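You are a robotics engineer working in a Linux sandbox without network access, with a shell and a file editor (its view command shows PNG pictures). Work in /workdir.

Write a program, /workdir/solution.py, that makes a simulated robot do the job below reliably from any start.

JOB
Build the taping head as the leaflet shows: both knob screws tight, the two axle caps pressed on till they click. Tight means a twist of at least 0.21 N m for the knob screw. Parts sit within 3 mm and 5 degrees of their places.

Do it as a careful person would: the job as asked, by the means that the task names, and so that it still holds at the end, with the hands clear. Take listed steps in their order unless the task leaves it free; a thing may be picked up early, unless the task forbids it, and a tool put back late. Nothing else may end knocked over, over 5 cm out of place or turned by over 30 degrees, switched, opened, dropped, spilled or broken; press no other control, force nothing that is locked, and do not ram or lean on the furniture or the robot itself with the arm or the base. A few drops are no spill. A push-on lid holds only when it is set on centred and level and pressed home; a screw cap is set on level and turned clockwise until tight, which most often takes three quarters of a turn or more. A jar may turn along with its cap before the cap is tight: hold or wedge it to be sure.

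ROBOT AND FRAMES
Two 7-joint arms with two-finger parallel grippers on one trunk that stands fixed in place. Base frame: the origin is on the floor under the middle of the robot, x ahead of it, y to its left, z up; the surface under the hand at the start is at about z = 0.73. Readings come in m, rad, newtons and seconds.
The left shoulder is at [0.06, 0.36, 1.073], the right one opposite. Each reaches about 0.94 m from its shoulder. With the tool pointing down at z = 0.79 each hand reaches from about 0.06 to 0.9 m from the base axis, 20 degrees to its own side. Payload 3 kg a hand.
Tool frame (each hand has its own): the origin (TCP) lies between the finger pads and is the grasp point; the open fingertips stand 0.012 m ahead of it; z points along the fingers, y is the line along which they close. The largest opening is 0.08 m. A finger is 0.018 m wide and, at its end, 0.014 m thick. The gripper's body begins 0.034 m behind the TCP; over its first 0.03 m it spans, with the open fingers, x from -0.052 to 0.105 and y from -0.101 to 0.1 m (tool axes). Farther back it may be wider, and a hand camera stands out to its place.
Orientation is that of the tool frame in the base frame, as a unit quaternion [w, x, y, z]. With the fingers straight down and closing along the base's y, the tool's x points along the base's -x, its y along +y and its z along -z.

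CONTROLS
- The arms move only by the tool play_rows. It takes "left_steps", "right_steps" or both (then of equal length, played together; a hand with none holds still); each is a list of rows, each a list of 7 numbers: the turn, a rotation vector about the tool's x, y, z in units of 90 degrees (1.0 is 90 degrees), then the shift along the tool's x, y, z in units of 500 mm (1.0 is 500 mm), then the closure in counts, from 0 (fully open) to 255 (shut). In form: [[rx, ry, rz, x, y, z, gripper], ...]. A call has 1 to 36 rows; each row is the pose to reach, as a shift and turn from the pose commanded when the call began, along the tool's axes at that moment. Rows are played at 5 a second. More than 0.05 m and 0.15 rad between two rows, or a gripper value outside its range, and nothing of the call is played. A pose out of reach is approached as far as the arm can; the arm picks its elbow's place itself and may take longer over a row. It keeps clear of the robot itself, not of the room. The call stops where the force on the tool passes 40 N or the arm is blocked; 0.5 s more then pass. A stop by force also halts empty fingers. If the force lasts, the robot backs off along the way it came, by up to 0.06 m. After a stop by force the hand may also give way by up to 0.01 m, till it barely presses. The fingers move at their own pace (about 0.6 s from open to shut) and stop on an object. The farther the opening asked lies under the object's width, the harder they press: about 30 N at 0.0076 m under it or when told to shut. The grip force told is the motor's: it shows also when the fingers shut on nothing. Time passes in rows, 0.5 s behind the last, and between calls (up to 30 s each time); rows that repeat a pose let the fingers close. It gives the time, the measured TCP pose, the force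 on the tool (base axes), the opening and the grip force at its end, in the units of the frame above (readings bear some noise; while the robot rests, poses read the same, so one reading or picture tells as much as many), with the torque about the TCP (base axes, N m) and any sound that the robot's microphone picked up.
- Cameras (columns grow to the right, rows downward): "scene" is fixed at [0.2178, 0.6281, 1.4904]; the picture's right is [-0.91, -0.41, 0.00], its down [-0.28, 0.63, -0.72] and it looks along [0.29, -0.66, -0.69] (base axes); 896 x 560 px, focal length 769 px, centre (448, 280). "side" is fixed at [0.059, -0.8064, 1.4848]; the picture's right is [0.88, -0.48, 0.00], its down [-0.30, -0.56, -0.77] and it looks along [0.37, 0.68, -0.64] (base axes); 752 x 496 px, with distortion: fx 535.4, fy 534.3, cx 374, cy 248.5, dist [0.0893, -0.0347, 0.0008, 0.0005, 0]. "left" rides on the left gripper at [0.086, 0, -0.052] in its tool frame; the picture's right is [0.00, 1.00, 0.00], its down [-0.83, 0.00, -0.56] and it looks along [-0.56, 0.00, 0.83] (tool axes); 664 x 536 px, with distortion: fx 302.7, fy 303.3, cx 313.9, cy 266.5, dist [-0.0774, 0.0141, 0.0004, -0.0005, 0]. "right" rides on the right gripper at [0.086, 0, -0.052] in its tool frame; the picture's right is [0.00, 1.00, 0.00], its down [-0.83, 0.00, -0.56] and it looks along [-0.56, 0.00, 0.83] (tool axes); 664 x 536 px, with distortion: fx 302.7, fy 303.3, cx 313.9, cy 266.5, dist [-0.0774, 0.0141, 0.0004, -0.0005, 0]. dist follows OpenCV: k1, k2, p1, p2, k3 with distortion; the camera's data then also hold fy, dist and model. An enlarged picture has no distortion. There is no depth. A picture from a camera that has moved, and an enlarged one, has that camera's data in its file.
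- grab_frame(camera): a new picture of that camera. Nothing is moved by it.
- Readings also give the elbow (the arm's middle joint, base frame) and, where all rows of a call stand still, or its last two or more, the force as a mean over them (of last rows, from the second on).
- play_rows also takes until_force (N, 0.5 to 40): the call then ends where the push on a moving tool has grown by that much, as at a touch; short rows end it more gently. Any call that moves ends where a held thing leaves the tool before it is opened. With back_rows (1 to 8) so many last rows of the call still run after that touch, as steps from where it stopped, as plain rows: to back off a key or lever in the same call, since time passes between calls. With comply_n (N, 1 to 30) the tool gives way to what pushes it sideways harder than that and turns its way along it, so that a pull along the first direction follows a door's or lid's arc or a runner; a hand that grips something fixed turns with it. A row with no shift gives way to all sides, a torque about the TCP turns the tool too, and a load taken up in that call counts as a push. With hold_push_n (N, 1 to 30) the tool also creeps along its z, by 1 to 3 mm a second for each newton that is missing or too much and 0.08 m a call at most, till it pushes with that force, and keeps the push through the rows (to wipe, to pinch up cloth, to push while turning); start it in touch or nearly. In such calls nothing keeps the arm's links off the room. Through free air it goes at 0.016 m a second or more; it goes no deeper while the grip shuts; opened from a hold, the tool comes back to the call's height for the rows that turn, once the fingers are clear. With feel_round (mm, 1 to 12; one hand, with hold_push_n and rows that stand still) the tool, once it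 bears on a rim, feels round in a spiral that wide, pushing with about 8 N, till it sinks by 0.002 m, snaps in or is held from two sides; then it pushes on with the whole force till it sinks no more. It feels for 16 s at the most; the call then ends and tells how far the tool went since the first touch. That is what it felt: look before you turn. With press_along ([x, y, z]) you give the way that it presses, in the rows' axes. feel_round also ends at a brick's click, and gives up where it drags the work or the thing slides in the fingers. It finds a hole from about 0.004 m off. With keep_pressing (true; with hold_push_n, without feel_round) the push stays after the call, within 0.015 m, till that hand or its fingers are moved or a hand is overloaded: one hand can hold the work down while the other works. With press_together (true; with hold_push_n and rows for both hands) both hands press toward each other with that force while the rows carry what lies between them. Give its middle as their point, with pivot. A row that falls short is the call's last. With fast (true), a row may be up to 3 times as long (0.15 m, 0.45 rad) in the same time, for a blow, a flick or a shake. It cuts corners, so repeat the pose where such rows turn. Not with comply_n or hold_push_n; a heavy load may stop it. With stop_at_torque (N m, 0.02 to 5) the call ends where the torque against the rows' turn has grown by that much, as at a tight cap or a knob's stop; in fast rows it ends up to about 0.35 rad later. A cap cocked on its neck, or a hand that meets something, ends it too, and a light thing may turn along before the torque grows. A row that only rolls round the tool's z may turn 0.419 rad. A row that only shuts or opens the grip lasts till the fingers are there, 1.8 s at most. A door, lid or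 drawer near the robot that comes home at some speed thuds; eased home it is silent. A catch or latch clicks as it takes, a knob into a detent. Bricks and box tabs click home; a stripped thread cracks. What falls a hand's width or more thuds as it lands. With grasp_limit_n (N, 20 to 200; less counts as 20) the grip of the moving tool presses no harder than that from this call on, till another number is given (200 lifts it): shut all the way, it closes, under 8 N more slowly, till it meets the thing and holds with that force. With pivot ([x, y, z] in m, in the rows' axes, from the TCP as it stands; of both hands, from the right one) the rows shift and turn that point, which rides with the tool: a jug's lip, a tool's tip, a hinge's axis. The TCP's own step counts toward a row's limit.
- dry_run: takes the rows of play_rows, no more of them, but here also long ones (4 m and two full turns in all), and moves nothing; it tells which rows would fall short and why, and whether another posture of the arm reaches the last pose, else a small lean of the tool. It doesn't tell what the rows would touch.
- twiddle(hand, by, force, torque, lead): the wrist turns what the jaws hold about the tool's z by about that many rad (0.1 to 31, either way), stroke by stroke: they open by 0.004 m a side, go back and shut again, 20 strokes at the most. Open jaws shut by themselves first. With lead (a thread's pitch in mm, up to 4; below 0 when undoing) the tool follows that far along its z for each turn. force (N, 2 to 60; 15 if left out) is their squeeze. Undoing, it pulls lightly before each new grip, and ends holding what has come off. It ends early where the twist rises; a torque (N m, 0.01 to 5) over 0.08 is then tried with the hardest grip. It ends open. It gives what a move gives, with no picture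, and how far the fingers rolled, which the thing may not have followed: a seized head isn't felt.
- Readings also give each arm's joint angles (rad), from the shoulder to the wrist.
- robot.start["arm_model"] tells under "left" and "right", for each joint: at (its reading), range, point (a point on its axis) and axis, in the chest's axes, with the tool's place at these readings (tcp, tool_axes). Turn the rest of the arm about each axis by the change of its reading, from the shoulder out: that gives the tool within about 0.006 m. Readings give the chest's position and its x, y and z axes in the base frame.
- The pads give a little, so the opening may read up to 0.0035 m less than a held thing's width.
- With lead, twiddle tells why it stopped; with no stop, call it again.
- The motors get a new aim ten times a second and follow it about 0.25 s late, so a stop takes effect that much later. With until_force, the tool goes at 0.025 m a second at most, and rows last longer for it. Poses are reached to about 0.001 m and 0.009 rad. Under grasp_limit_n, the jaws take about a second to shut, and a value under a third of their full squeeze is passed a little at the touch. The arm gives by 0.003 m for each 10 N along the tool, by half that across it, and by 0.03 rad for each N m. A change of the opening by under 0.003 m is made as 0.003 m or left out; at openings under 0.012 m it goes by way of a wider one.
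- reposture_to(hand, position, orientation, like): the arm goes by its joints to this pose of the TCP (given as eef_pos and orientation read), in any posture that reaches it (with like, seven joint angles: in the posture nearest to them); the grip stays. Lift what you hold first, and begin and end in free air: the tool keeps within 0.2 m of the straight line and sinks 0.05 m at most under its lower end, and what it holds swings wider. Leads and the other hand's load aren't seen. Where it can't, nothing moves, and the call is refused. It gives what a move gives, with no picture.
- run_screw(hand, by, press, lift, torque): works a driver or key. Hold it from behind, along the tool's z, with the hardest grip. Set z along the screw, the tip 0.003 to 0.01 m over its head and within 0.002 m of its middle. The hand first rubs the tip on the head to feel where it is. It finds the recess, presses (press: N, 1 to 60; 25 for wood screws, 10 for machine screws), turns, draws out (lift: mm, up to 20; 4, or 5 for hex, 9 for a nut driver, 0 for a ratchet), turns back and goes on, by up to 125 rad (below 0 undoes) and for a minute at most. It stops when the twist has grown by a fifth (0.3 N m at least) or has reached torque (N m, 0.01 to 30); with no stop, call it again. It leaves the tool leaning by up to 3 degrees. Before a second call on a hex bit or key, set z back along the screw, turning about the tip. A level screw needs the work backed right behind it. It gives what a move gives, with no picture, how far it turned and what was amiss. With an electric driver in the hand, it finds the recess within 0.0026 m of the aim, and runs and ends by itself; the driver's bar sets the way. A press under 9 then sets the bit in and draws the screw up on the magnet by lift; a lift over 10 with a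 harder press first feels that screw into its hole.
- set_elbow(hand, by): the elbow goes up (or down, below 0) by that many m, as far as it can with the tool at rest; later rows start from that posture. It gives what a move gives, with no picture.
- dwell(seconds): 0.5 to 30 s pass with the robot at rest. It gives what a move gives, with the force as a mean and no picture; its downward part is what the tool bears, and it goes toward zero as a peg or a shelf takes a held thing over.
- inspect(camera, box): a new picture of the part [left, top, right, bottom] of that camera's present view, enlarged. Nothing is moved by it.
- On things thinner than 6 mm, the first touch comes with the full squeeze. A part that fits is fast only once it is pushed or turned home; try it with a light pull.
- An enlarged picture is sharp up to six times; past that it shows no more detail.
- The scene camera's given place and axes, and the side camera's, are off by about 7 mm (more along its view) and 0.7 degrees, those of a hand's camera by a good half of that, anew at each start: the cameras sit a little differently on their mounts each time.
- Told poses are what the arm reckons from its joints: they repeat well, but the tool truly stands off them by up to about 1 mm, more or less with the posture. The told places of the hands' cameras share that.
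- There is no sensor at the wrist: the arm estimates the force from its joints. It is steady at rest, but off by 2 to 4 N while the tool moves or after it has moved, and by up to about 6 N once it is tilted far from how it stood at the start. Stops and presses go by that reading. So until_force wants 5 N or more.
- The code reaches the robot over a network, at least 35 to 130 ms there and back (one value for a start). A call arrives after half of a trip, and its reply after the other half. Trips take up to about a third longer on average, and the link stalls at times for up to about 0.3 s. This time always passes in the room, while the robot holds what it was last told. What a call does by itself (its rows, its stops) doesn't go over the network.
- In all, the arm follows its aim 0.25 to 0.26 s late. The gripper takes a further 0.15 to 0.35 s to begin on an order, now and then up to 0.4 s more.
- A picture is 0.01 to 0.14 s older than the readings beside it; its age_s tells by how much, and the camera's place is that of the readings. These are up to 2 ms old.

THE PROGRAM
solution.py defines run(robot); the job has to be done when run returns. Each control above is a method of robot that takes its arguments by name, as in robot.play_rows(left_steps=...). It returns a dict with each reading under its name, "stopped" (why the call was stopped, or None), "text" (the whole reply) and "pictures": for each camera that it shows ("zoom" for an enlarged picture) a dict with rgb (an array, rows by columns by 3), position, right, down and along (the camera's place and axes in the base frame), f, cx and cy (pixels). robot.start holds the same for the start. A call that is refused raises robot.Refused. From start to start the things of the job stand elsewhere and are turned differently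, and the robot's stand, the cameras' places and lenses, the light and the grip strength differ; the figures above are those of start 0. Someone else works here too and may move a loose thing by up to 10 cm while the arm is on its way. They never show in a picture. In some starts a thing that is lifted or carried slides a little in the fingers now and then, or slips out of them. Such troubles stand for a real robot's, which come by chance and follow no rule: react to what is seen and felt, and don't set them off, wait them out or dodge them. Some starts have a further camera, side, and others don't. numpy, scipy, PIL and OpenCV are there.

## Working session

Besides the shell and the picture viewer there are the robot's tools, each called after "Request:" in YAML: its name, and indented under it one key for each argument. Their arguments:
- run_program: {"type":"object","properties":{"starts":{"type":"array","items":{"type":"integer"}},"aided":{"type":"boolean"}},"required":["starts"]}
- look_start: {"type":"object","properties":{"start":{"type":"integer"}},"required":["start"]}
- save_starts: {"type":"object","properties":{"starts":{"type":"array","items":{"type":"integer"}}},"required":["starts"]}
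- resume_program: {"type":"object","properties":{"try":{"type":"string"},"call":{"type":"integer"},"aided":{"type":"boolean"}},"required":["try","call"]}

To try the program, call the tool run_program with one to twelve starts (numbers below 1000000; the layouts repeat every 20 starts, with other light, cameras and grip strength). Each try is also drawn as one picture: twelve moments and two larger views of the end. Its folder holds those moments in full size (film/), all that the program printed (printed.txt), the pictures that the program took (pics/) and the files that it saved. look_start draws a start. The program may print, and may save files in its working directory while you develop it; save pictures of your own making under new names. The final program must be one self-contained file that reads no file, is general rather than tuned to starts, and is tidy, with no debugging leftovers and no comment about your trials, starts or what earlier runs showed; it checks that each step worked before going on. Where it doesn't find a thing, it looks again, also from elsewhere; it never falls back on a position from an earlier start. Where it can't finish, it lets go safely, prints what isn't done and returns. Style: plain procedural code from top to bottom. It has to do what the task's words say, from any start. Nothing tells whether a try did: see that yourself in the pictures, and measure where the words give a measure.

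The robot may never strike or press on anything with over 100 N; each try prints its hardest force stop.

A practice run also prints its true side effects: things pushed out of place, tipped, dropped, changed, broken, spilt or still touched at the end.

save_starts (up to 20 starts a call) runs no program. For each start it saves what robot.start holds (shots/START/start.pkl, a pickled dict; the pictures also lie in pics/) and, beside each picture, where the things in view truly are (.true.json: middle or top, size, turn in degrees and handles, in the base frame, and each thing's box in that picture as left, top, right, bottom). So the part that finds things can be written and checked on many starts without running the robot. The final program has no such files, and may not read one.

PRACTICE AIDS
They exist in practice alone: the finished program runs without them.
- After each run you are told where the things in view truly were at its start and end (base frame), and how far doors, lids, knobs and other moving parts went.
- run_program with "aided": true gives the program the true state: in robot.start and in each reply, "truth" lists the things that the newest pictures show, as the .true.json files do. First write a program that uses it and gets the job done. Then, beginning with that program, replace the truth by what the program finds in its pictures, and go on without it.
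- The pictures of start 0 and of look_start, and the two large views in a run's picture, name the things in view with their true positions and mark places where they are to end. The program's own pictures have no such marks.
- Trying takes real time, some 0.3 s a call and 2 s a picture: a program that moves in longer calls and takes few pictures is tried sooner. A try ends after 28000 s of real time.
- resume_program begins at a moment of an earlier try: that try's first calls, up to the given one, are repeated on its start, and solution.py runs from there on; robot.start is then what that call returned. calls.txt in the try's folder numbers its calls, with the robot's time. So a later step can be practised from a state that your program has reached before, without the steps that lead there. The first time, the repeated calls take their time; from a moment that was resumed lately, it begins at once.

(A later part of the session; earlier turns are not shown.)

```bash
cd /workdir; N=14 python dev/sum.py 047 | cut -c1-210
```

```text
##### 047_start184 [564 1008s] end | 
  11 screw | [376 497s] set_elbow {'hand': 'right', 'by': 0.3} | right hand out of reach, approached as far as the arm can: row 1 | F [1.0, -1.8, 0.5] M [0.1, 0.03, -0.11] gap 0.04 z 0.8757
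  11 screw | [396 523s] > look_for (screw@[ 0.566 -0.422 0.765])
  11 screw | [405 537s] find screw ['[ 0.567 -0.421 0.765] 0.70/1.50 t0', '[ 0.566 -0.421 0.766] 0.68/1.28 t3', '[ 0.566 -0.421 0.766] 0.73/1.25 t5', '[ 0.567 -0.432 0.77 ] 0.42/1.14 t65', '[ 0.566 -0.421 0.766
  12 screw | [455 732s] set_elbow {'hand': 'right', 'by': 0.3} | right hand out of reach, approached as far as the arm can: row 1 | F [0.9, -0.7, 1.0] M [0.19, 0.09, -0.22] gap 0.0266 z 0.8937
  12 screw | [464 742s] > look_for (screw@[ 0.566 -0.358 0.765])
  12 screw | [473 757s] find screw ['[ 0.567 -0.358 0.765] 0.70/1.50 t0', '[ 0.566 -0.358 0.766] 0.69/1.29 t3', '[ 0.567 -0.358 0.766] 0.69/1.21 t2', '[ 0.557 -0.357 0.77 ] 0.38/1.11 t65', '[ 0.568 -0.358 0.788
  13 cap | [530 968s] play_rows {'until_force': 28} | heard: snap / stopped in row 5 (right hand): force | F [2.6, -2.2, 4.0] M [0.24, 0.13, -0.21] gap 0.017 z 0.8313
##### 047_start185 [604 1046s] end | 
  1 press | [112 153s] play_rows {} | stopped in row 5 (right hand): the held thing left the tool; the commanded pose is now the measured one | F [-1.8, -0.7, -0.5] M [0.06, -0.22, -0.13] gap 0.0189 z 0.8296
  1 press | [115 158s] > look_for (press@[0.642 0.055 0.807])
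  1 press | [124 173s] find press ['[0.643 0.055 0.759] 0.90/1.57 t0', '[0.643 0.055 0.759] 0.87/1.35 t0', '[0.645 0.055 0.746] 0.33/0.75 t105']
  1 press | [127 181s] < take = False cpu3.3
  11 screw | [427 565s] set_elbow {'hand': 'right', 'by': 0.3} | right hand out of reach, approached as far as the arm can: row 1 | F [1.1, -2.1, 0.6] M [-0.16, -0.13, -0.25] gap 0.0269 z 0.8954
  11 screw | [436 575s] > look_for (screw@[ 0.615 -0.422 0.765])
  11 screw | [446 593s] find screw ['[ 0.615 -0.422 0.765] 0.62/1.43 t0', '[ 0.615 -0.422 0.766] 0.64/1.24 t1', '[ 0.615 -0.423 0.767] 0.63/1.15 t5', '[ 0.625 -0.423 0.77 ] 0.35/1.07 t65', '[ 0.706 -0.437 0.74 
  12 screw | [504 793s] > look_for (screw@[ 0.614 -0.422 0.765])
  12 screw | [513 807s] find screw ['[ 0.615 -0.421 0.765] 0.60/1.40 t0', '[ 0.616 -0.422 0.767] 0.62/1.22 t5', '[ 0.615 -0.421 0.767] 0.64/1.15 t3', '[ 0.624 -0.414 0.77 ] 0.34/1.05 t65', '[ 0.618 -0.42 0.767]
  12 screw | [541 962s] twiddle {'hand': 'right', 'by': 31, 'torque': 0.34, 'lead': 1.25} | fingers rolled: 10.385 / strokes: 6 / stopped: it turns too hard, or the strokes slip, at about 0.30 N m | F [-1.5, -1
##### 047_start186 [605 1100s] end | 
   | [65 94s] fit measure_thing block share 0.30 n166 d[ 0.1 -1. -0. ] r[-0. 0. 0.5]
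   | [68 99s] fit measure_thing block share 0.28 n175 d[ 0.3 -0.3 -0. ] r[0. 0. 0.6]
   | [73 107s] fit measure_thing block share 1.00 n174 d[ 5.5 0.7 -0.1] r[-0. -0. -9.8]
   | [81 119s] > take right cap@[ 0.558 -0.001 0.738] [ 0.0021 -0. 0.0169]y0t20.0
   | [105 159s] > take right screw@[ 0.439 -0.191 0.741] [-0.0039 -0. 0.0316]y-180t40.5
  10 plate | [415 576s] dry right right hand would fall short: row 3, 4, 5 (row 3: joint 2, 4 at its end (1 is at the shoulder); short by 0.079 m and 0.279 rad; another posture of the arm reache
  10 plate | [416 576s] dry right right hand would fall short: row 3, 4, 5 (row 3: the arm would meet the robot's body; short by 0.045 m and 0.157 rad; no clear posture reaches the last pose fro
  10 plate | [417 576s] dry right right hand would fall short: row 3, 4, 5 (row 3: joint 2, 4 at its end (1 is at the shoulder); short by 0.058 m and 0.209 rad; no clear posture reaches the last
  10 plate | [418 576s] dry right right hand would fall short: row 4, 5 (row 4: joint 2, 4 at its end (1 is at the shoulder); short by 0.143 m and 0.0 rad; another posture of the arm reaches the
  10 plate | [419 576s] dry right right hand would fall short: row 3, 4, 5 (row 3: joint 2, 4 at its end (1 is at the shoulder); short by 0.018 m and 0.07 rad; no clear posture reaches the last 
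  12 screw | [505 842s] > look_for (screw@[ 0.464 -0.308 0.765])
  12 screw | [514 858s] find screw ['[ 0.465 -0.309 0.765] 0.63/1.43 t0', '[ 0.464 -0.308 0.766] 0.65/1.25 t6', '[ 0.464 -0.309 0.766] 0.68/1.21 t4', '[ 0.475 -0.31 0.77 ] 0.36/1.08 t65', '[ 0.467 -0.307 0.767]
  14 cap | [599 1091s] play_rows {'until_force': 28} | heard: snap / stopped in row 5 (right hand): force | F [-1.4, -2.4, 0.6] M [0.03, -0.24, 0.12] gap 0.017 z 0.8331
##### 047_start187 [588 1088s] end | 
  11 screw | [420 582s] > look_for (screw@[ 0.516 -0.307 0.766])
  11 screw | [429 598s] find screw ['[ 0.516 -0.307 0.766] 0.62/1.42 t0', '[ 0.515 -0.307 0.767] 0.65/1.25 t5', '[ 0.514 -0.307 0.767] 0.64/1.15 t6', '[ 0.515 -0.297 0.77 ] 0.36/1.07 t65', '[ 0.516 -0.307 0.789
  11 screw | [455 632s] play_rows {'until_force': 10} | stopped in row 9 (right hand): the force on the tool passed its limit at 40 N (the readings are from after the stop); the commanded pose is now the measur
  12 screw | [479 811s] set_elbow {'hand': 'right', 'by': 0.3} | right hand out of reach, approached as far as the arm can: row 1 | F [2.2, 0.4, -1.6] M [0.17, 0.19, -0.17] gap 0.0266 z 0.8942
  12 screw | [488 822s] > look_for (screw@[ 0.515 -0.307 0.765])
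  12 screw | [497 837s] find screw ['[ 0.516 -0.306 0.765] 0.61/1.41 t0', '[ 0.515 -0.306 0.767] 0.66/1.26 t2', '[ 0.515 -0.306 0.767] 0.72/1.22 t3', '[ 0.507 -0.298 0.77 ] 0.37/1.07 t65', '[ 0.516 -0.306 0.79 
  14 cap | [582 1079s] play_rows {'until_force': 28} | heard: snap / stopped in row 5 (right hand): force | F [2.4, 1.2, 0.4] M [-0.05, 0.22, 0.05] gap 0.0169 z 0.8327
##### 047_start188 [732 1326s] end | 
   | [77 108s] > take right cap@[ 0.278 -0.218 0.738] [-0. 0. 0.0145]y0t0.0
   | [84 125s] fit measure_thing cap share 0.25 n88 d[-1.6 0.3 0.1] r[-0. 0. 0.]
  0 lower bush | [127 187s] dry right right hand would fall short: row 1, 2, 3 (row 1: joint 4 at its end (1 is at the shoulder); short by 0.027 m and 0.052 rad; another posture of the arm reaches t
  0 lower bush | [128 187s] dry right right hand would fall short: row 2, 3, 4 (row 2: joint 4 at its end (1 is at the shoulder); short by 0.025 m and 0.175 rad; another posture of the arm reaches t
  0 lower bush | [129 187s] dry right right hand would fall short: row 1, 2, 3 (row 1: joint 4 at its end (1 is at the shoulder); short by 0.043 m and 0.105 rad; another posture of the arm reaches t
  0 lower bush | [130 187s] dry right right hand would fall short: row 4, 5, 6 (row 4: the arm would meet the robot's body; short by 0.024 m and 0.401 rad; another posture of the arm reaches the las
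  0 lower bush | [131 187s] dry right right hand would fall short: row 1, 2, 3 (row 1: joint 4 at its end (1 is at the shoulder); short by 0.048 m and 0.105 rad; another posture of the arm reaches t
  0 lower bush | [132 187s] dry right right hand would fall short: row 1, 2, 3 (row 1: the arm would meet the robot's body; short by 0.025 m and 0.052 rad; another posture of the arm reaches the las
  0 lower bush | [133 187s] dry right right hand would fall short: row 4, 5, 6 (row 4: the arm would meet the robot's body; short by 0.024 m and 0.454 rad; another posture of the arm reaches the las
  0 lower bush | [134 187s] dry right right hand would fall short: row 3, 4, 5 (row 3: the arm would meet the robot's body; short by 0.025 m and 0.332 rad; another posture of the arm reaches the las
  0 lower bush | [135 187s] dry right right hand would fall short: row 4, 5, 6 (row 4: joint 2, 4 at its end (1 is at the shoulder); short by 0.019 m and 0.314 rad; another posture of the arm reache
  0 lower bush | [136 187s] dry right right hand would fall short: row 1, 2, 3 (row 1: joint 4 at its end (1 is at the shoulder); short by 0.054 m and 0.175 rad; another posture of the arm reaches t
  0 lower bush | [137 187s] dry right right hand would fall short: row 1, 2, 3 (row 1: joint 4 at its end (1 is at the shoulder); short by 0.007 m and 0.017 rad; another posture of the arm reaches t
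  0 lower bush | [150 205s] > set_aside right
  ... 37
##### 047_start189 [593 1023s] end | 
  11 screw | [385 495s] play_rows {} | heard: thud / stopped in row 14 (right hand): the held thing left the tool; the commanded pose is now the measured one | F [0.9, 1.5, -0.8] M [-0.05, -0.08, -0.12] gap 0.0
  11 screw | [388 499s] > look_for (screw@[ 0.602 -0.255 0.878])
  11 screw | [398 516s] find screw ['[ 0.603 -0.255 0.74 ] 0.77/1.54 t65', '[ 0.603 -0.255 0.741] 0.78/1.34 t65', '[ 0.602 -0.255 0.741] 0.76/1.33 t66', '[ 0.6 -0.265 0.744] 0.36/1.12 t90', '[ 0.606 -0.261 0.75
  11 screw | [401 524s] < take = False cpu4.0
  11 screw | [426 554s] > look_for (screw@[ 0.565 -0.422 0.766])
  11 screw | [435 568s] find screw ['[ 0.565 -0.421 0.766] 0.60/1.40 t0', '[ 0.564 -0.421 0.767] 0.67/1.27 t3', '[ 0.563 -0.422 0.767] 0.67/1.17 t12', '[ 0.572 -0.429 0.77 ] 0.33/1.03 t65', '[ 0.565 -0.421 0.76
  12 screw | [493 773s] > look_for (screw@[ 0.565 -0.422 0.766])
  12 screw | [502 788s] find screw ['[ 0.565 -0.422 0.766] 0.59/1.39 t0', '[ 0.565 -0.421 0.767] 0.60/1.20 t2', '[ 0.564 -0.423 0.767] 0.67/1.18 t7', '[ 0.573 -0.43 0.77 ] 0.33/1.04 t65', '[ 0.564 -0.421 0.767]
##### 047_start190 [862 1509s] end | 
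  2 upper bush | [139 208s] play_rows {} | heard: thud / stopped in row 13 (right hand): the held thing left the tool; the commanded pose is now the measured one | F [-2.5, -0.7, 0.3] M [-0.1, -0.08, -0.06] gap
  2 upper bush | [141 211s] travel FAILED right [ 0.437 -0.1889 0.8874]y65t10.0 at [ 0.3971 -0.1242 0.9176]y-265t9.8
  2 upper bush | [141 211s] < put = None cpu0.1
  2 upper bush | [143 214s] > look_for (upper bush@[ 0.397 -0.125 0.902])
  2 upper bush | [152 229s] find upper bush ['[ 0.385 -0.106 0.751] 0.81/1.66 t0', '[ 0.385 -0.106 0.753] 0.83/1.48 t1', '[ 0.385 -0.106 0.753] 0.84/1.30 t1', '[ 0.385 -0.106 0.753] 0.86/1.28 t3', '[ 0.38 -0.10
  2 upper bush | [160 247s] approach ('right', '[ 0.3785 -0.1664 0.8234]y5t0.1', 'z', array([-0., 0., -1.]), 'd', array([0., 0.]))
  2 upper bush | [166 261s] > look_for (upper bush@[ 0.385 -0.106 0.751])
  2 upper bush | [175 274s] find upper bush ['[ 0.496 -0.034 0.741] 0.76/1.48 t62', '[ 0.496 -0.034 0.742] 0.78/1.30 t63', '[ 0.496 -0.034 0.742] 0.78/1.17 t62', '[ 0.491 -0.033 0.739] 0.43/1.05 t0', '[ 0.49 -0
  2 upper bush | [219 351s] fit grip upper bush share 0.40 n77 d[ 0.2 -0.1 -0.4] r[ 0.1 0. -0. ] 
  2 upper bush | [221 354s] fit grip upper bush share 0.32 n77 d[ 0. -0.2 0.5] r[0. 0. 0.] 
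  2 upper bush | [223 357s] play_rows {'until_force': 10} | stopped in row 5 (right hand): force | F [-2.5, -1.8, 2.1] M [0.23, -0.3, -0.17] gap 0.0177 z 0.7536
  2 upper bush | [226 362s] fit measure_thing upper bush share 0.19 n124 d[ 1.9 -0.2 -0. ] r[ 0. 0.3 -2.2]
  2 upper bush | [226 362s] MULTI 0.27 d[-5.1 -4.7 0.3]
  2 upper bush | [226 362s] > look_for (upper bush@[ 0.354 -0.677 0.741])
  ... 48
##### 047_start191 [594 1069s] end | 
  6 wiper | [266 356s] set_elbow {'hand': 'left', 'by': 0.3} | left hand out of reach, approached as far as the arm can: row 1 | F [0.1, -0.1, -1.7] M [-0.19, -0.09, -0.03] gap 0.0399 z 0.8739
  6 wiper | [274 368s] > set_aside left
  6 wiper | [274 368s] < put = None cpu0.0
  6 wiper | [278 374s] fit grip screw share 0.95 n150 d[1. 1.2 0.1] r[-0.3 5.8 0.4] 
  6 wiper | [285 385s] fit measure_thing screw share 0.93 n138 d[-3.2 -1.5 -0.3] r[ 2.6 -0.7 -5.4]
  9 sleeve | [357 480s] fit grip sleeve share 0.99 n105 d[ 1. -0.3 -1.9] r[-0. 0. -0.] 
  11 screw | [427 584s] > look_for (screw@[ 0.566 -0.372 0.765])
  11 screw | [436 598s] find screw ['[ 0.566 -0.372 0.765] 0.64/1.44 t0', '[ 0.566 -0.373 0.765] 0.66/1.26 t2', '[ 0.565 -0.372 0.766] 0.65/1.17 t4', '[ 0.566 -0.383 0.77 ] 0.36/1.08 t65', '[ 0.567 -0.374 0.766
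  12 screw | [476 780s] fit measure_thing screw share 0.96 n92 d[ 0.3 -0.2 -0. ] r[-2.2 -1. -0.7]
  12 screw | [494 807s] > look_for (screw@[ 0.565 -0.373 0.765])
  12 screw | [503 822s] find screw ['[ 0.566 -0.372 0.765] 0.67/1.47 t0', '[ 0.566 -0.372 0.765] 0.65/1.25 t1', '[ 0.566 -0.374 0.766] 0.72/1.23 t7', '[ 0.566 -0.383 0.77 ] 0.40/1.12 t65', '[ 0.575 -0.303 0.737
##### 047_start192 [611 1086s] end | 
  1 press | [98 137s] fit measure_thing press share 0.13 n194 d[ 0.4 -0.6 0. ] r[ 0. -0. 0.8]
  1 press | [98 137s] MULTI 0.22 d[6.4 0.8 0.1]
  1 press | [100 140s] > look_for (press@[0.618 0.251 0.759])
  1 press | [109 155s] find press ['[0.623 0.152 0.759] 0.87/1.50 t0', '[0.623 0.152 0.759] 0.87/1.30 t0']
  1 press | [112 162s] < take = False cpu3.3
  1 press | [135 189s] play_rows {'until_force': 10} | stopped in row 25 (left hand): force | F [0.6, 0.7, -1.5] M [-0.02, 0.31, 0.15] gap 0.0476 z 0.8092
  6 wiper | [273 364s] play_rows {'until_force': 10} | stopped in row 5 (right hand): force | F [-2.2, 0.2, 0.2] M [-0.14, -0.16, 0.09] gap 0.033 z 0.8806
  11 screw | [412 540s] fit measure_thing block share 0.49 n17 d[-0.1 -0.2 -0. ] r[ 0. -0. 0.1]
  11 screw | [412 540s] MULTI 0.49 d[-0.1 -0.2 0. ]
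  11 screw | [413 543s] > look_for (block@[ 0.614 -0.339 0.745])
  11 screw | [425 565s] find block ['[ 0.614 -0.341 0.745] 0.98/1.50 t0', '[ 0.615 -0.341 0.745] 0.98/1.30 t1']
  11 screw | [439 587s] fit measure_thing block share 0.54 n19 d[-0.2 0.1 0.1] r[ 0. -0. -0.]
  11 screw | [439 587s] MULTI 0.54 d[-0.2 0.1 0.1]
  11 screw | [443 595s] > look_for (screw@[ 0.614 -0.371 0.765])
##### 047_start193 [654 1200s] end | 
  1 press | [116 178s] play_rows {'until_force': 10} | stopped in row 27 (right hand): force | F [1.6, -1.4, 1.4] M [0.01, 0.16, 0.17] gap 0.0477 z 0.8112
  2 upper bush | [134 200s] play_rows {} | stopped in row 4 (right hand): the held thing left the tool; the commanded pose is now the measured one | F [0.3, -2.6, -1.3] M [0.2, -0.13, 0.11] gap 0.0 z 0.7986
  2 upper bush | [137 205s] > look_for (upper bush@[0.377 0.236 0.784])
  2 upper bush | [148 227s] find upper bush ['[0.376 0.234 0.739] 0.75/1.68 t0', '[0.376 0.234 0.74 ] 0.79/1.52 t2', '[0.378 0.232 0.74 ] 0.77/1.16 t16', '[0.376 0.234 0.753] 0.42/0.94 t178', '[0.374 0.23 0.741
  2 upper bush | [151 234s] < take = False cpu3.3
  9 sleeve | [354 511s] play_rows {} | stopped in row 6 (left hand): the held thing left the tool; the commanded pose is now the measured one | F [0.3, 0.2, 0.9] M [-0.26, 0.0, -0.05] gap 0.0 z 0.8511
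  9 sleeve | [357 516s] > look_for (sleeve@[0.367 0.326 0.827])
  9 sleeve | [366 530s] find sleeve ['[0.366 0.326 0.764] 0.73/1.26 t0', '[0.613 0.21 0.836] 0.41/1.11 t90', '[0.629 0.207 0.821] 0.40/1.06 t90', '[0.366 0.326 0.764] 0.72/1.06 t1', '[0.523 0.064 0.836] 0.59/0.
  9 sleeve | [369 537s] < take = False cpu2.8
  11 screw | [455 662s] > look_for (screw@[ 0.559 -0.256 0.764])
  11 screw | [464 678s] find screw ['[ 0.562 -0.254 0.764] 0.61/1.41 t0', '[ 0.562 -0.253 0.766] 0.68/1.28 t3', '[ 0.561 -0.254 0.766] 0.68/1.16 t3', '[ 0.563 -0.243 0.77 ] 0.36/1.04 t65', '[ 0.561 -0.253 0.766
  12 screw | [513 877s] play_rows {} | heard: thud / stopped in row 13 (right hand): the held thing left the tool; the commanded pose is now the measured one | F [0.4, 0.2, 0.3] M [-0.08, 0.04, 0.18] gap 0.0 z 
  12 screw | [515 880s] travel FAILED right [ 0.5572 -0.2586 0.8946]y56t30.5 at [ 0.5411 -0.1947 0.9246]y-11t5.8
  12 screw | [515 880s] < put = None cpu0.1
##### 047_start194 [615 1113s] end | 
   | [63 82s] > take left screw@[ 0.398 -0.217 0.74 ] [-0.0055 0. 0.0295]y-0t65.5
   | [70 109s] fit measure_thing screw share 0.93 n169 d[ 0.1 -0. 0.1] r[ 2.5 1.7 -0.1]
  0 lower bush | [108 160s] play_rows {'until_force': 10} | stopped in row 5 (left hand): force | F [0.8, 0.4, 0.6] M [0.09, 0.26, 0.0] gap 0.015 z 0.8432
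  3 guide | [190 262s] play_rows {'until_force': 10} | stopped in row 6 (left hand): force | F [2.1, 1.5, 1.6] M [-0.03, 0.23, 0.0] gap 0.023 z 0.8793
  11 screw | [448 626s] > look_for (screw@[ 0.615 -0.408 0.766])
  11 screw | [457 641s] find screw ['[ 0.614 -0.409 0.766] 0.58/1.38 t0', '[ 0.614 -0.409 0.767] 0.66/1.26 t3', '[ 0.615 -0.408 0.767] 0.69/1.21 t6', '[ 0.614 -0.398 0.77 ] 0.36/1.08 t65', '[ 0.616 -0.411 0.767
  12 screw | [515 855s] > look_for (screw@[ 0.615 -0.408 0.766])
  12 screw | [524 870s] find screw ['[ 0.615 -0.409 0.766] 0.69/1.49 t0', '[ 0.614 -0.409 0.766] 0.72/1.32 t4', '[ 0.614 -0.409 0.766] 0.70/1.21 t7', '[ 0.614 -0.399 0.77 ] 0.39/1.10 t65', '[ 0.616 -0.409 0.788
  12 screw | [550 902s] play_rows {'until_force': 10} | stopped in row 9 (right hand): the force on the tool passed its limit at 40 N (the readings are from after the stop); the commanded pose is now the measur
  14 cap | [609 1105s] play_rows {'until_force': 28} | heard: snap / stopped in row 5 (right hand): force | F [-1.8, 1.2, 2.6] M [0.19, 0.13, -0.22] gap 0.0168 z 0.8349
##### 047_start195 [763 1255s] end | 
   | [67 99s] fit measure_thing block share 0.29 n174 d[5.2 0.8 0.1] r[-0. -0. -8.9]
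   | [70 104s] fit measure_thing block share 0.20 n174 d[ 0.8 0. -0.1] r[-0. -0. -1.1]
  0 lower bush | [107 161s] fit measure_thing lower bush share 0.01 n171 d[-0.4 0.1 0. ] r[0. 0. 0.]
  0 lower bush | [107 161s] MULTI 0.02 d[-5.7 5.8 0. ]
  0 lower bush | [109 165s] > look_for (lower bush@[ 0.43 -0.112 0.739])
  0 lower bush | [118 180s] find lower bush ['[ 0.519 -0.143 0.739] 0.80/1.67 t0', '[ 0.519 -0.143 0.738] 0.79/1.46 t1', '[ 0.521 -0.144 0.724] 0.76/1.19 t166', '[ 0.518 -0.145 0.741] 0.46/1.06 t118', '[ 0.515 
  0 lower bush | [121 190s] < take = False cpu5.0
  5 guide | [263 378s] dry left left hand would fall short: row 3, 4, 5 (row 3: joint 2, 4 at its end (1 is at the shoulder); short by 0.123 m and 0.332 rad; no clear posture reaches the last 
  5 guide | [264 378s] dry left left hand would fall short: row 2, 3, 4 (row 2: joint 2, 4 at its end (1 is at the shoulder); short by 0.127 m and 0.209 rad; no clear posture reaches the last 
  5 guide | [265 378s] dry left left hand would fall short: row 3, 4, 5 (row 3: joint 2, 4 at its end (1 is at the shoulder); short by 0.107 m and 0.384 rad; no clear posture reaches the last 
  5 guide | [266 378s] dry left left hand would fall short: row 2, 3, 4 (row 2: joint 2, 4 at its end (1 is at the shoulder); short by 0.127 m and 0.07 rad; no clear posture reaches the last p
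  5 guide | [267 378s] dry left left hand would fall short: row 4, 5, 6 (row 4: joint 2, 4 at its end (1 is at the shoulder); short by 0.097 m and 0.454 rad; no clear posture reaches the last 
  5 guide | [268 378s] dry left left hand would fall short: row 2, 3, 4 (row 2: the arm would meet the robot's body; short by 0.09 m and 0.192 rad; no clear posture reaches the last pose from 
  5 guide | [269 378s] dry left left hand would fall short: row 3, 4 (row 3: joint 2, 4 at its end (1 is at the shoulder); short by 0.123 m and 0.0 rad; another posture of the arm reaches the 
  ... 98
```

```bash
cd /workdir; for s in 187 194; do f=runs/047_start$s; n=$(grep -n "40 N" $f/log.txt | head -1 | cut -d: -f1); sed -n "$((n-8)),$((n+6))p" $f/log.txt | cut -c1-330; echo; done; for s in 188 195 190; do N=200 python dev/sum.py 047_start$s | grep -v "| \[[0-9]* [0-9]*s\] dry\|find screw" | cut -c1-190; done
```

```text
[445 622s] < take = True cpu0.2
[445 622s] > put  right head@[ 0.49  -0.041  0.787] ([-0.098  -0.048   0.0774]y0t0.0)
[449 626s]   fit grip screw share 1.00 n97 d[-0.4 -0.6 -0.2] r[0. 0. 0.] 
[450 626s]   fit measure_thing head share 0.84 n714 d[-0.1  0.4  0.2] r[ 0.2 -0.2 -0. ]
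[452 628s]   fit grip screw share 1.00 n97 d[-0.2  0.   0. ] r[ 0. -0. -0.] 
[453 628s]   fit measure_thing head share 0.85 n637 d[-0.2 -0.2  0. ] r[-0.  0.  0.]
[454 630s]  < line_up = [ 0.3812 -0.0562  0.8076]y-268t0.2 cpu0.7
[454 630s]  residual [-0.3  0.6 21.7]
[455 632s]  play_rows {'until_force': 10} | stopped in row 9 (right hand): the force on the tool passed its limit at 40 N (the readings are from after the stop); the commanded pose is now the measured one | F [1.1, 0.0, 0.3] M [0.12, 0.12, -0.07] gap 0.0266 z 0.8437
[455 632s]  lowered True [-0.3 -0.2  2.6]
[455 632s] < put = [ 0.3812 -0.0562  0.8076]y-268t0.2 cpu0.7
[456 696s]  twiddle {'hand': 'right', 'by': 31, 'torque': 0.34, 'lead': 1.25} | fingers rolled: 19.024 / strokes: 7 | F [1.0, 0.0, -0.5] M [0.17, 0.31, -0.05] gap 0.0419 z 0.841
[457 765s]  twiddle {'hand': 'right', 'by': 31, 'torque': 0.34, 'lead': 1.25} | fingers rolled: 10.367 / strokes: 7 / stopped: the twist at the wrist rose to the torque asked for | F [1.6, 1.4, 0.6] M [-0.22, 0.3, -0.04] gap 0.0425 z 0.8396
[458 780s]  twiddle {'hand': 'right', 'by': 2, 'torque': 0.34, 'lead': 1.25} | fingers rolled: 0.384 / strokes: 2 / stopped: the twist at the wrist rose to the torque asked for | F [0.9, 1.0, -0.5] M [-0.11, 0.01, -0.14] gap 0.0416 z 0.8397
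[461 783s]   fit measure_thing head share 0.77 n678 d[ 0.1 -0.5 -0.6] r[ 0.2  0.  -0. ]

[540 892s] < take = True cpu0.2
[540 892s] > put  right head@[ 0.548 -0.153  0.788] ([0.098  0.048  0.0774]y0t0.0)
[544 895s]   fit grip screw share 0.95 n97 d[-0.   0.3  0.1] r[-0.  -0.1 -0. ] 
[545 895s]   fit measure_thing head share 0.86 n709 d[ 0.3  0.3 -0.1] r[ 0.1 -0.  -0. ]
[547 898s]   fit grip screw share 0.99 n97 d[-0.2 -0.1 -0. ] r[-0. -0. -0.] 
[548 898s]   fit measure_thing head share 0.84 n701 d[ 0.   0.2 -0.1] r[-0. -0. -0.]
[549 899s]  < line_up = [ 0.596  -0.2509  0.8078]y60t0.0 cpu0.8
[549 899s]  residual [ 0.   0.6 21.7]
[550 902s]  play_rows {'until_force': 10} | stopped in row 9 (right hand): the force on the tool passed its limit at 40 N (the readings are from after the stop); the commanded pose is now the measured one | F [1.8, -0.9, 2.7] M [0.06, 0.26, -0.03] gap 0.0263 z 0.8435
[550 902s]  lowered True [-0.2  0.4  2.4]
[550 902s] < put = [ 0.596  -0.2509  0.8078]y60t0.0 cpu0.8
[551 967s]  twiddle {'hand': 'right', 'by': 31, 'torque': 0.34, 'lead': 1.25} | fingers rolled: 19.024 / strokes: 7 | F [1.7, 0.0, 0.3] M [0.04, 0.15, -0.16] gap 0.0415 z 0.8404
[552 1027s]  twiddle {'hand': 'right', 'by': 31, 'torque': 0.34, 'lead': 1.25} | fingers rolled: 10.821 / strokes: 6 / stopped: the twist at the wrist rose to the torque asked for | F [1.4, -0.2, 1.2] M [0.13, 0.26, -0.06] gap 0.0415 z 0.8384
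[553 1040s]  twiddle {'hand': 'right', 'by': 2, 'torque': 0.34, 'lead': 1.25} | fingers rolled: 0.017 / strokes: 2 / stopped: the twist at the wrist rose to the torque asked for | F [0.3, 0.2, 0.7] M [0.01, 0.23, -0.11] gap 0.0417 z 0.8385
[556 1042s]   fit measure_thing head share 0.87 n271 d[-0.3 -0.3 -0.1] r[-0.1  0.1 -0.1]

##### 047_start188 [732 1326s] end | 
   | [77 108s] > take right cap@[ 0.278 -0.218 0.738] [-0. 0. 0.0145]y0t0.0
   | [84 125s] fit measure_thing cap share 0.25 n88 d[-1.6 0.3 0.1] r[-0. 0. 0.]
  0 lower bush | [150 205s] > set_aside right
  2 upper bush | [207 283s] fit grip upper bush share 0.97 n93 d[-0.8 -0.1 3.8] r[-0. 0.1 -0. ] 
  3 guide | [230 309s] play_rows {} | stopped in row 5 (left hand): the held thing left the tool; the commanded pose is now the measured one | F [-0.4, -0.3, -3.2] M [0.24, 0.06, -0.14] gap 
  3 guide | [233 314s] > look_for (guide@[0.597 0.151 0.821])
  3 guide | [242 328s] find guide ['[0.601 0.155 0.763] 0.88/1.39 t0', '[0.601 0.155 0.764] 0.90/1.21 t0', '[ 0.307 -0.207 0.775] 0.57/0.96 t0', '[ 0.299 -0.214 0.766] 0.76/0.94 t7']
  3 guide | [245 335s] < take = False cpu2.5
  10 plate | [457 613s] play_rows {} | stopped in row 9 (right hand): the held thing left the tool; the commanded pose is now the measured one | F [-0.6, -4.5, 0.7] M [0.47, 0.08, -0.08] gap
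  10 plate | [460 618s] > look_for (plate@[ 0.307 -0.539 0.845])
  10 plate | [469 629s] find plate ['[ 0.308 -0.539 0.745] 0.91/1.62 t0', '[ 0.308 -0.539 0.744] 0.91/1.41 t0', '[ 0.308 -0.539 0.744] 0.91/1.14 t0', '[ 0.308 -0.539 0.744] 0.91/1.12 t0', '[
  10 plate | [472 656s] < take = False cpu21.8
  10 plate | [491 680s] play_rows {} | stopped in row 6 (right hand): the held thing left the tool; the commanded pose is now the measured one | F [-1.5, -2.2, -1.2] M [0.32, -0.02, -0.12] g
  10 plate | [494 685s] > look_for (plate@[ 0.307 -0.539 0.802])
  10 plate | [503 697s] find plate ['[ 0.308 -0.539 0.745] 0.92/1.62 t0', '[ 0.308 -0.539 0.744] 0.91/1.41 t0', '[ 0.308 -0.539 0.744] 0.91/1.13 t0', '[ 0.308 -0.539 0.744] 0.91/1.12 t0', '[
  10 plate | [506 723s] < take = False cpu21.5
  11 screw | [556 790s] fit measure_thing block share 0.69 n24 d[-0. -0.5 -0. ] r[-0. -0. -0.]
  11 screw | [556 790s] MULTI 0.69 d[-0. -0.5 -0. ]
  11 screw | [563 800s] > look_for (screw@[ 0.465 -0.471 0.765])
  12 screw | [624 1035s] fit measure_thing block share 0.69 n24 d[-0. 0.4 0. ] r[0. 0. 0.]
  12 screw | [624 1035s] MULTI 0.69 d[-0. 0.4 0. ]
  12 screw | [631 1045s] > look_for (screw@[ 0.465 -0.471 0.766])
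  13 cap | [698 1288s] play_rows {'until_force': 28} | heard: snap / stopped in row 5 (right hand): force | F [-1.1, -2.8, 3.2] M [0.38, -0.14, 0.14] gap 0.0171 z 0.8297
  14 cap | [726 1318s] play_rows {'until_force': 28} | heard: snap / stopped in row 5 (right hand): force | F [0.3, -3.5, 2.4] M [0.38, 0.06, -0.03] gap 0.0171 z 0.8326
  ... 37
##### 047_start195 [763 1255s] end | 
   | [67 99s] fit measure_thing block share 0.29 n174 d[5.2 0.8 0.1] r[-0. -0. -8.9]
   | [70 104s] fit measure_thing block share 0.20 n174 d[ 0.8 0. -0.1] r[-0. -0. -1.1]
  0 lower bush | [107 161s] fit measure_thing lower bush share 0.01 n171 d[-0.4 0.1 0. ] r[0. 0. 0.]
  0 lower bush | [107 161s] MULTI 0.02 d[-5.7 5.8 0. ]
  0 lower bush | [109 165s] > look_for (lower bush@[ 0.43 -0.112 0.739])
  0 lower bush | [118 180s] find lower bush ['[ 0.519 -0.143 0.739] 0.80/1.67 t0', '[ 0.519 -0.143 0.738] 0.79/1.46 t1', '[ 0.521 -0.144 0.724] 0.76/1.19 t166', '[ 0.518 -0.145 0.741] 0.46/1
  0 lower bush | [121 190s] < take = False cpu5.0
  5 guide | [293 393s] play_rows {} | left hand out of reach, approached as far as the arm can: row 3 (row 3: the arm would meet the robot's body; short by 0.008 m and 0.0 rad) | F [-3.9, 1.
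  5 guide | [295 394s] play_rows {} | left hand out of reach, approached as far as the arm can: row 1 (row 1: the arm would meet the robot's body; short by 0.012 m and 0.0 rad) | F [-3.8, 1.
  5 guide | [296 396s] play_rows {'until_force': 10} | left hand out of reach, approached as far as the arm can: row 7 (row 7: the arm would meet the robot's body; short by 0.006 m and 0.0 r
  5 guide | [296 396s] < grasp = False cpu0.0
  5 guide | [298 399s] > look_for (guide@[0.248 0.269 0.764])
  5 guide | [299 399s] travel FAILED left [0.3574 0.2169 0.98 ]y29t5.0 at [0.25 0.2686 0.8739]y-203t20.0
  5 guide | [305 410s] find guide ['[0.248 0.269 0.763] 0.84/1.31 t0', '[0.248 0.269 0.765] 0.84/1.11 t0']
  5 guide | [308 418s] < take = False cpu3.1
  5 guide | [338 431s] play_rows {'until_force': 10} | left hand out of reach, approached as far as the arm can: row 8 (row 8: the arm would meet the robot's body; short by 0.004 m and 0.0 r
  5 guide | [338 431s] < grasp = False cpu0.0
  5 guide | [340 434s] > look_for (guide@[0.248 0.27 0.764])
  5 guide | [349 448s] find guide ['[0.248 0.27 0.763] 0.80/1.26 t0', '[0.248 0.269 0.764] 0.83/1.09 t0', '[ 0.527 -0.039 0.837] 0.64/0.87 t90']
  5 guide | [352 456s] < take = False cpu3.9
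  6 wiper | [414 513s] play_rows {} | stopped in row 7 (left hand): the held thing left the tool; the commanded pose is now the measured one | F [-3.2, -0.7, -0.3] M [0.02, -0.37, -0.06] gap
  6 wiper | [417 518s] > look_for (wiper@[0.529 0.317 0.836])
  6 wiper | [426 532s] find wiper ['[0.566 0.339 0.747] 0.90/1.70 t90', '[0.566 0.339 0.748] 0.90/1.50 t91']
  6 wiper | [429 538s] < take = False cpu1.5
  6 wiper | [447 569s] set_elbow {'hand': 'left', 'by': 0.3} | left hand out of reach, approached as far as the arm can: row 1 | F [-4.1, 3.1, 0.2] M [-0.13, 0.0, -0.19] gap 0.0333 z 0.9294
  6 wiper | [448 569s] fit grip wiper share 0.87 n84 d[ 2. -1. 0.3] r[-0.2 -0.2 -0.4] 
  7 chute | [475 608s] fit grip chute share 0.83 n154 d[-1.9 0.5 -0.8] r[ 0.2 -0.1 -0. ] 
  10 plate | [563 732s] fit grip plate share 0.93 n270 d[-2. 0.1 -0.6] r[ 0.2 0.2 -0.1] 
  11 screw | [596 776s] > look_for (screw@[ 0.465 -0.259 0.765])
  12 screw | [663 998s] > look_for (screw@[ 0.465 -0.258 0.765])
  13 cap | [729 1214s] play_rows {'until_force': 28} | heard: snap / stopped in row 5 (right hand): force | F [-0.3, -0.1, 1.8] M [0.07, 0.08, -0.07] gap 0.017 z 0.8308
  14 cap | [757 1244s] play_rows {'until_force': 28} | heard: snap / stopped in row 5 (right hand): force | F [-1.8, -0.8, 3.4] M [0.12, -0.09, 0.02] gap 0.017 z 0.8311
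  ... 98
##### 047_start190 [862 1509s] end | 
  2 upper bush | [139 208s] play_rows {} | heard: thud / stopped in row 13 (right hand): the held thing left the tool; the commanded pose is now the measured one | F [-2.5, -0.7, 0.3] M [-0.
  2 upper bush | [141 211s] travel FAILED right [ 0.437 -0.1889 0.8874]y65t10.0 at [ 0.3971 -0.1242 0.9176]y-265t9.8
  2 upper bush | [141 211s] < put = None cpu0.1
  2 upper bush | [143 214s] > look_for (upper bush@[ 0.397 -0.125 0.902])
  2 upper bush | [152 229s] find upper bush ['[ 0.385 -0.106 0.751] 0.81/1.66 t0', '[ 0.385 -0.106 0.753] 0.83/1.48 t1', '[ 0.385 -0.106 0.753] 0.84/1.30 t1', '[ 0.385 -0.106 0.753] 0.86/1.2
  2 upper bush | [160 247s] approach ('right', '[ 0.3785 -0.1664 0.8234]y5t0.1', 'z', array([-0., 0., -1.]), 'd', array([0., 0.]))
  2 upper bush | [166 261s] > look_for (upper bush@[ 0.385 -0.106 0.751])
  2 upper bush | [175 274s] find upper bush ['[ 0.496 -0.034 0.741] 0.76/1.48 t62', '[ 0.496 -0.034 0.742] 0.78/1.30 t63', '[ 0.496 -0.034 0.742] 0.78/1.17 t62', '[ 0.491 -0.033 0.739] 0.43/
  2 upper bush | [219 351s] fit grip upper bush share 0.40 n77 d[ 0.2 -0.1 -0.4] r[ 0.1 0. -0. ] 
  2 upper bush | [221 354s] fit grip upper bush share 0.32 n77 d[ 0. -0.2 0.5] r[0. 0. 0.] 
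  2 upper bush | [223 357s] play_rows {'until_force': 10} | stopped in row 5 (right hand): force | F [-2.5, -1.8, 2.1] M [0.23, -0.3, -0.17] gap 0.0177 z 0.7536
  2 upper bush | [226 362s] fit measure_thing upper bush share 0.19 n124 d[ 1.9 -0.2 -0. ] r[ 0. 0.3 -2.2]
  2 upper bush | [226 362s] MULTI 0.27 d[-5.1 -4.7 0.3]
  2 upper bush | [226 362s] > look_for (upper bush@[ 0.354 -0.677 0.741])
  2 upper bush | [235 377s] find upper bush ['[ 0.336 -0.683 0.741] 0.76/1.51 t62', '[ 0.336 -0.683 0.742] 0.82/1.36 t63', '[ 0.333 -0.679 0.739] 0.42/1.06 t0', '[ 0.334 -0.683 0.739] 0.37/1
  2 upper bush | [246 394s] play_rows {} | right hand out of reach, approached as far as the arm can: row 4 (row 4: joint 3, 6 at its end (1 is at the shoulder); short by 0.017 m and 0.0 rad
  2 upper bush | [248 396s] play_rows {} | right hand out of reach, approached as far as the arm can: row 1 (row 1: joint 3, 6 at its end (1 is at the shoulder); short by 0.011 m and 0.0 rad
  2 upper bush | [249 397s] play_rows {'until_force': 10} | right hand out of reach, approached as far as the arm can: row 4 (row 4: joint 3, 6 at its end (1 is at the shoulder); short by 0.
  2 upper bush | [249 397s] < grasp = False cpu0.0
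  2 upper bush | [251 400s] > look_for (upper bush@[ 0.336 -0.683 0.742])
  2 upper bush | [260 416s] find upper bush ['[ 0.336 -0.683 0.741] 0.78/1.54 t62', '[ 0.336 -0.683 0.741] 0.85/1.41 t63', '[ 0.333 -0.679 0.739] 0.45/1.10 t0', '[ 0.336 -0.681 0.739] 0.31/0
  2 upper bush | [263 423s] < take = False cpu2.5
  2 upper bush | [281 445s] play_rows {} | heard: thud / stopped in row 6 (right hand): the held thing left the tool; the commanded pose is now the measured one | F [-0.7, -1.5, 1.6] M [0.14
  2 upper bush | [283 447s] travel FAILED right [0.2906 0.007 0.887 ]y-230t47.0 at [ 0.3408 -0.6167 0.9157]y-31t7.0
  2 upper bush | [283 447s] < put = None cpu0.2
  2 upper bush | [285 450s] > look_for (upper bush@[ 0.346 -0.62 0.905])
  2 upper bush | [294 464s] find upper bush ['[ 0.253 -0.554 0.739] 0.72/1.59 t180', '[ 0.253 -0.554 0.74 ] 0.72/1.38 t179', '[ 0.252 -0.554 0.727] 0.75/1.24 t14', '[ 0.254 -0.555 0.744] 0.5
  2 upper bush | [320 508s] > look_for (upper bush@[ 0.674 -0.657 0.758])
  2 upper bush | [329 524s] find upper bush ['[ 0.667 -0.664 0.741] 0.75/1.48 t62', '[ 0.667 -0.664 0.741] 0.77/1.30 t64', '[ 0.67 -0.662 0.739] 0.43/1.04 t0', '[ 0.667 -0.664 0.739] 0.33/0.
  2 upper bush | [372 581s] play_rows {} | heard: thud / stopped in row 3 (right hand): the held thing left the tool; the commanded pose is now the measured one | F [0.9, 1.0, 0.4] M [-0.22,
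  2 upper bush | [374 584s] travel FAILED right [ 0.4386 -0.1903 0.887 ]y26t10.0 at [ 0.5873 -0.4527 0.9179]y30t9.9
  2 upper bush | [374 584s] < put = None cpu0.0
  2 upper bush | [376 587s] > look_for (upper bush@[ 0.587 -0.453 0.903])
  2 upper bush | [385 601s] find upper bush ['[ 0.609 -0.494 0.739] 0.86/1.75 t0', '[ 0.609 -0.494 0.74 ] 0.86/1.56 t5', '[ 0.61 -0.494 0.753] 0.44/0.96 t174', '[ 0.613 -0.498 0.741] 0.34/0.
  5 guide | [487 739s] play_rows {} | heard: thud / stopped in row 12 (left hand): the held thing left the tool; the commanded pose is now the measured one | F [-1.1, 0.1, -0.7] M [-0.14, -0
  5 guide | [489 742s] travel FAILED left [ 0.4105 -0.0933 0.9212]y-174t9.7 at [0.363 0.0394 0.9511]y-114t9.9
  5 guide | [489 742s] < put = None cpu0.1
  5 guide | [491 744s] > look_for (guide@[0.363 0.041 0.927])
  5 guide | [500 760s] find guide ['[0.392 0.065 0.742] 0.71/1.38 t90', '[0.392 0.065 0.742] 0.69/1.17 t90', '[0.378 0.161 0.763] 0.43/0.93 t0', '[0.378 0.161 0.762] 0.48/0.78 t1', '[ 0.353 
  9 sleeve | [639 960s] MULTI 0.70 d[ 0. 0.2 -0. ]
  10 plate | [654 977s] MULTI 0.83 d[0.3 0. 0.5]
  11 screw | [695 1035s] > look_for (screw@[ 0.515 -0.408 0.766])
  12 screw | [762 1253s] > look_for (screw@[ 0.514 -0.472 0.766])
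  14 cap | [856 1501s] play_rows {'until_force': 28} | heard: snap / stopped in row 5 (right hand): force | F [-1.6, -2.8, 3.0] M [0.17, -0.09, 0.0] gap 0.017 z 0.8327
  ... 48
```

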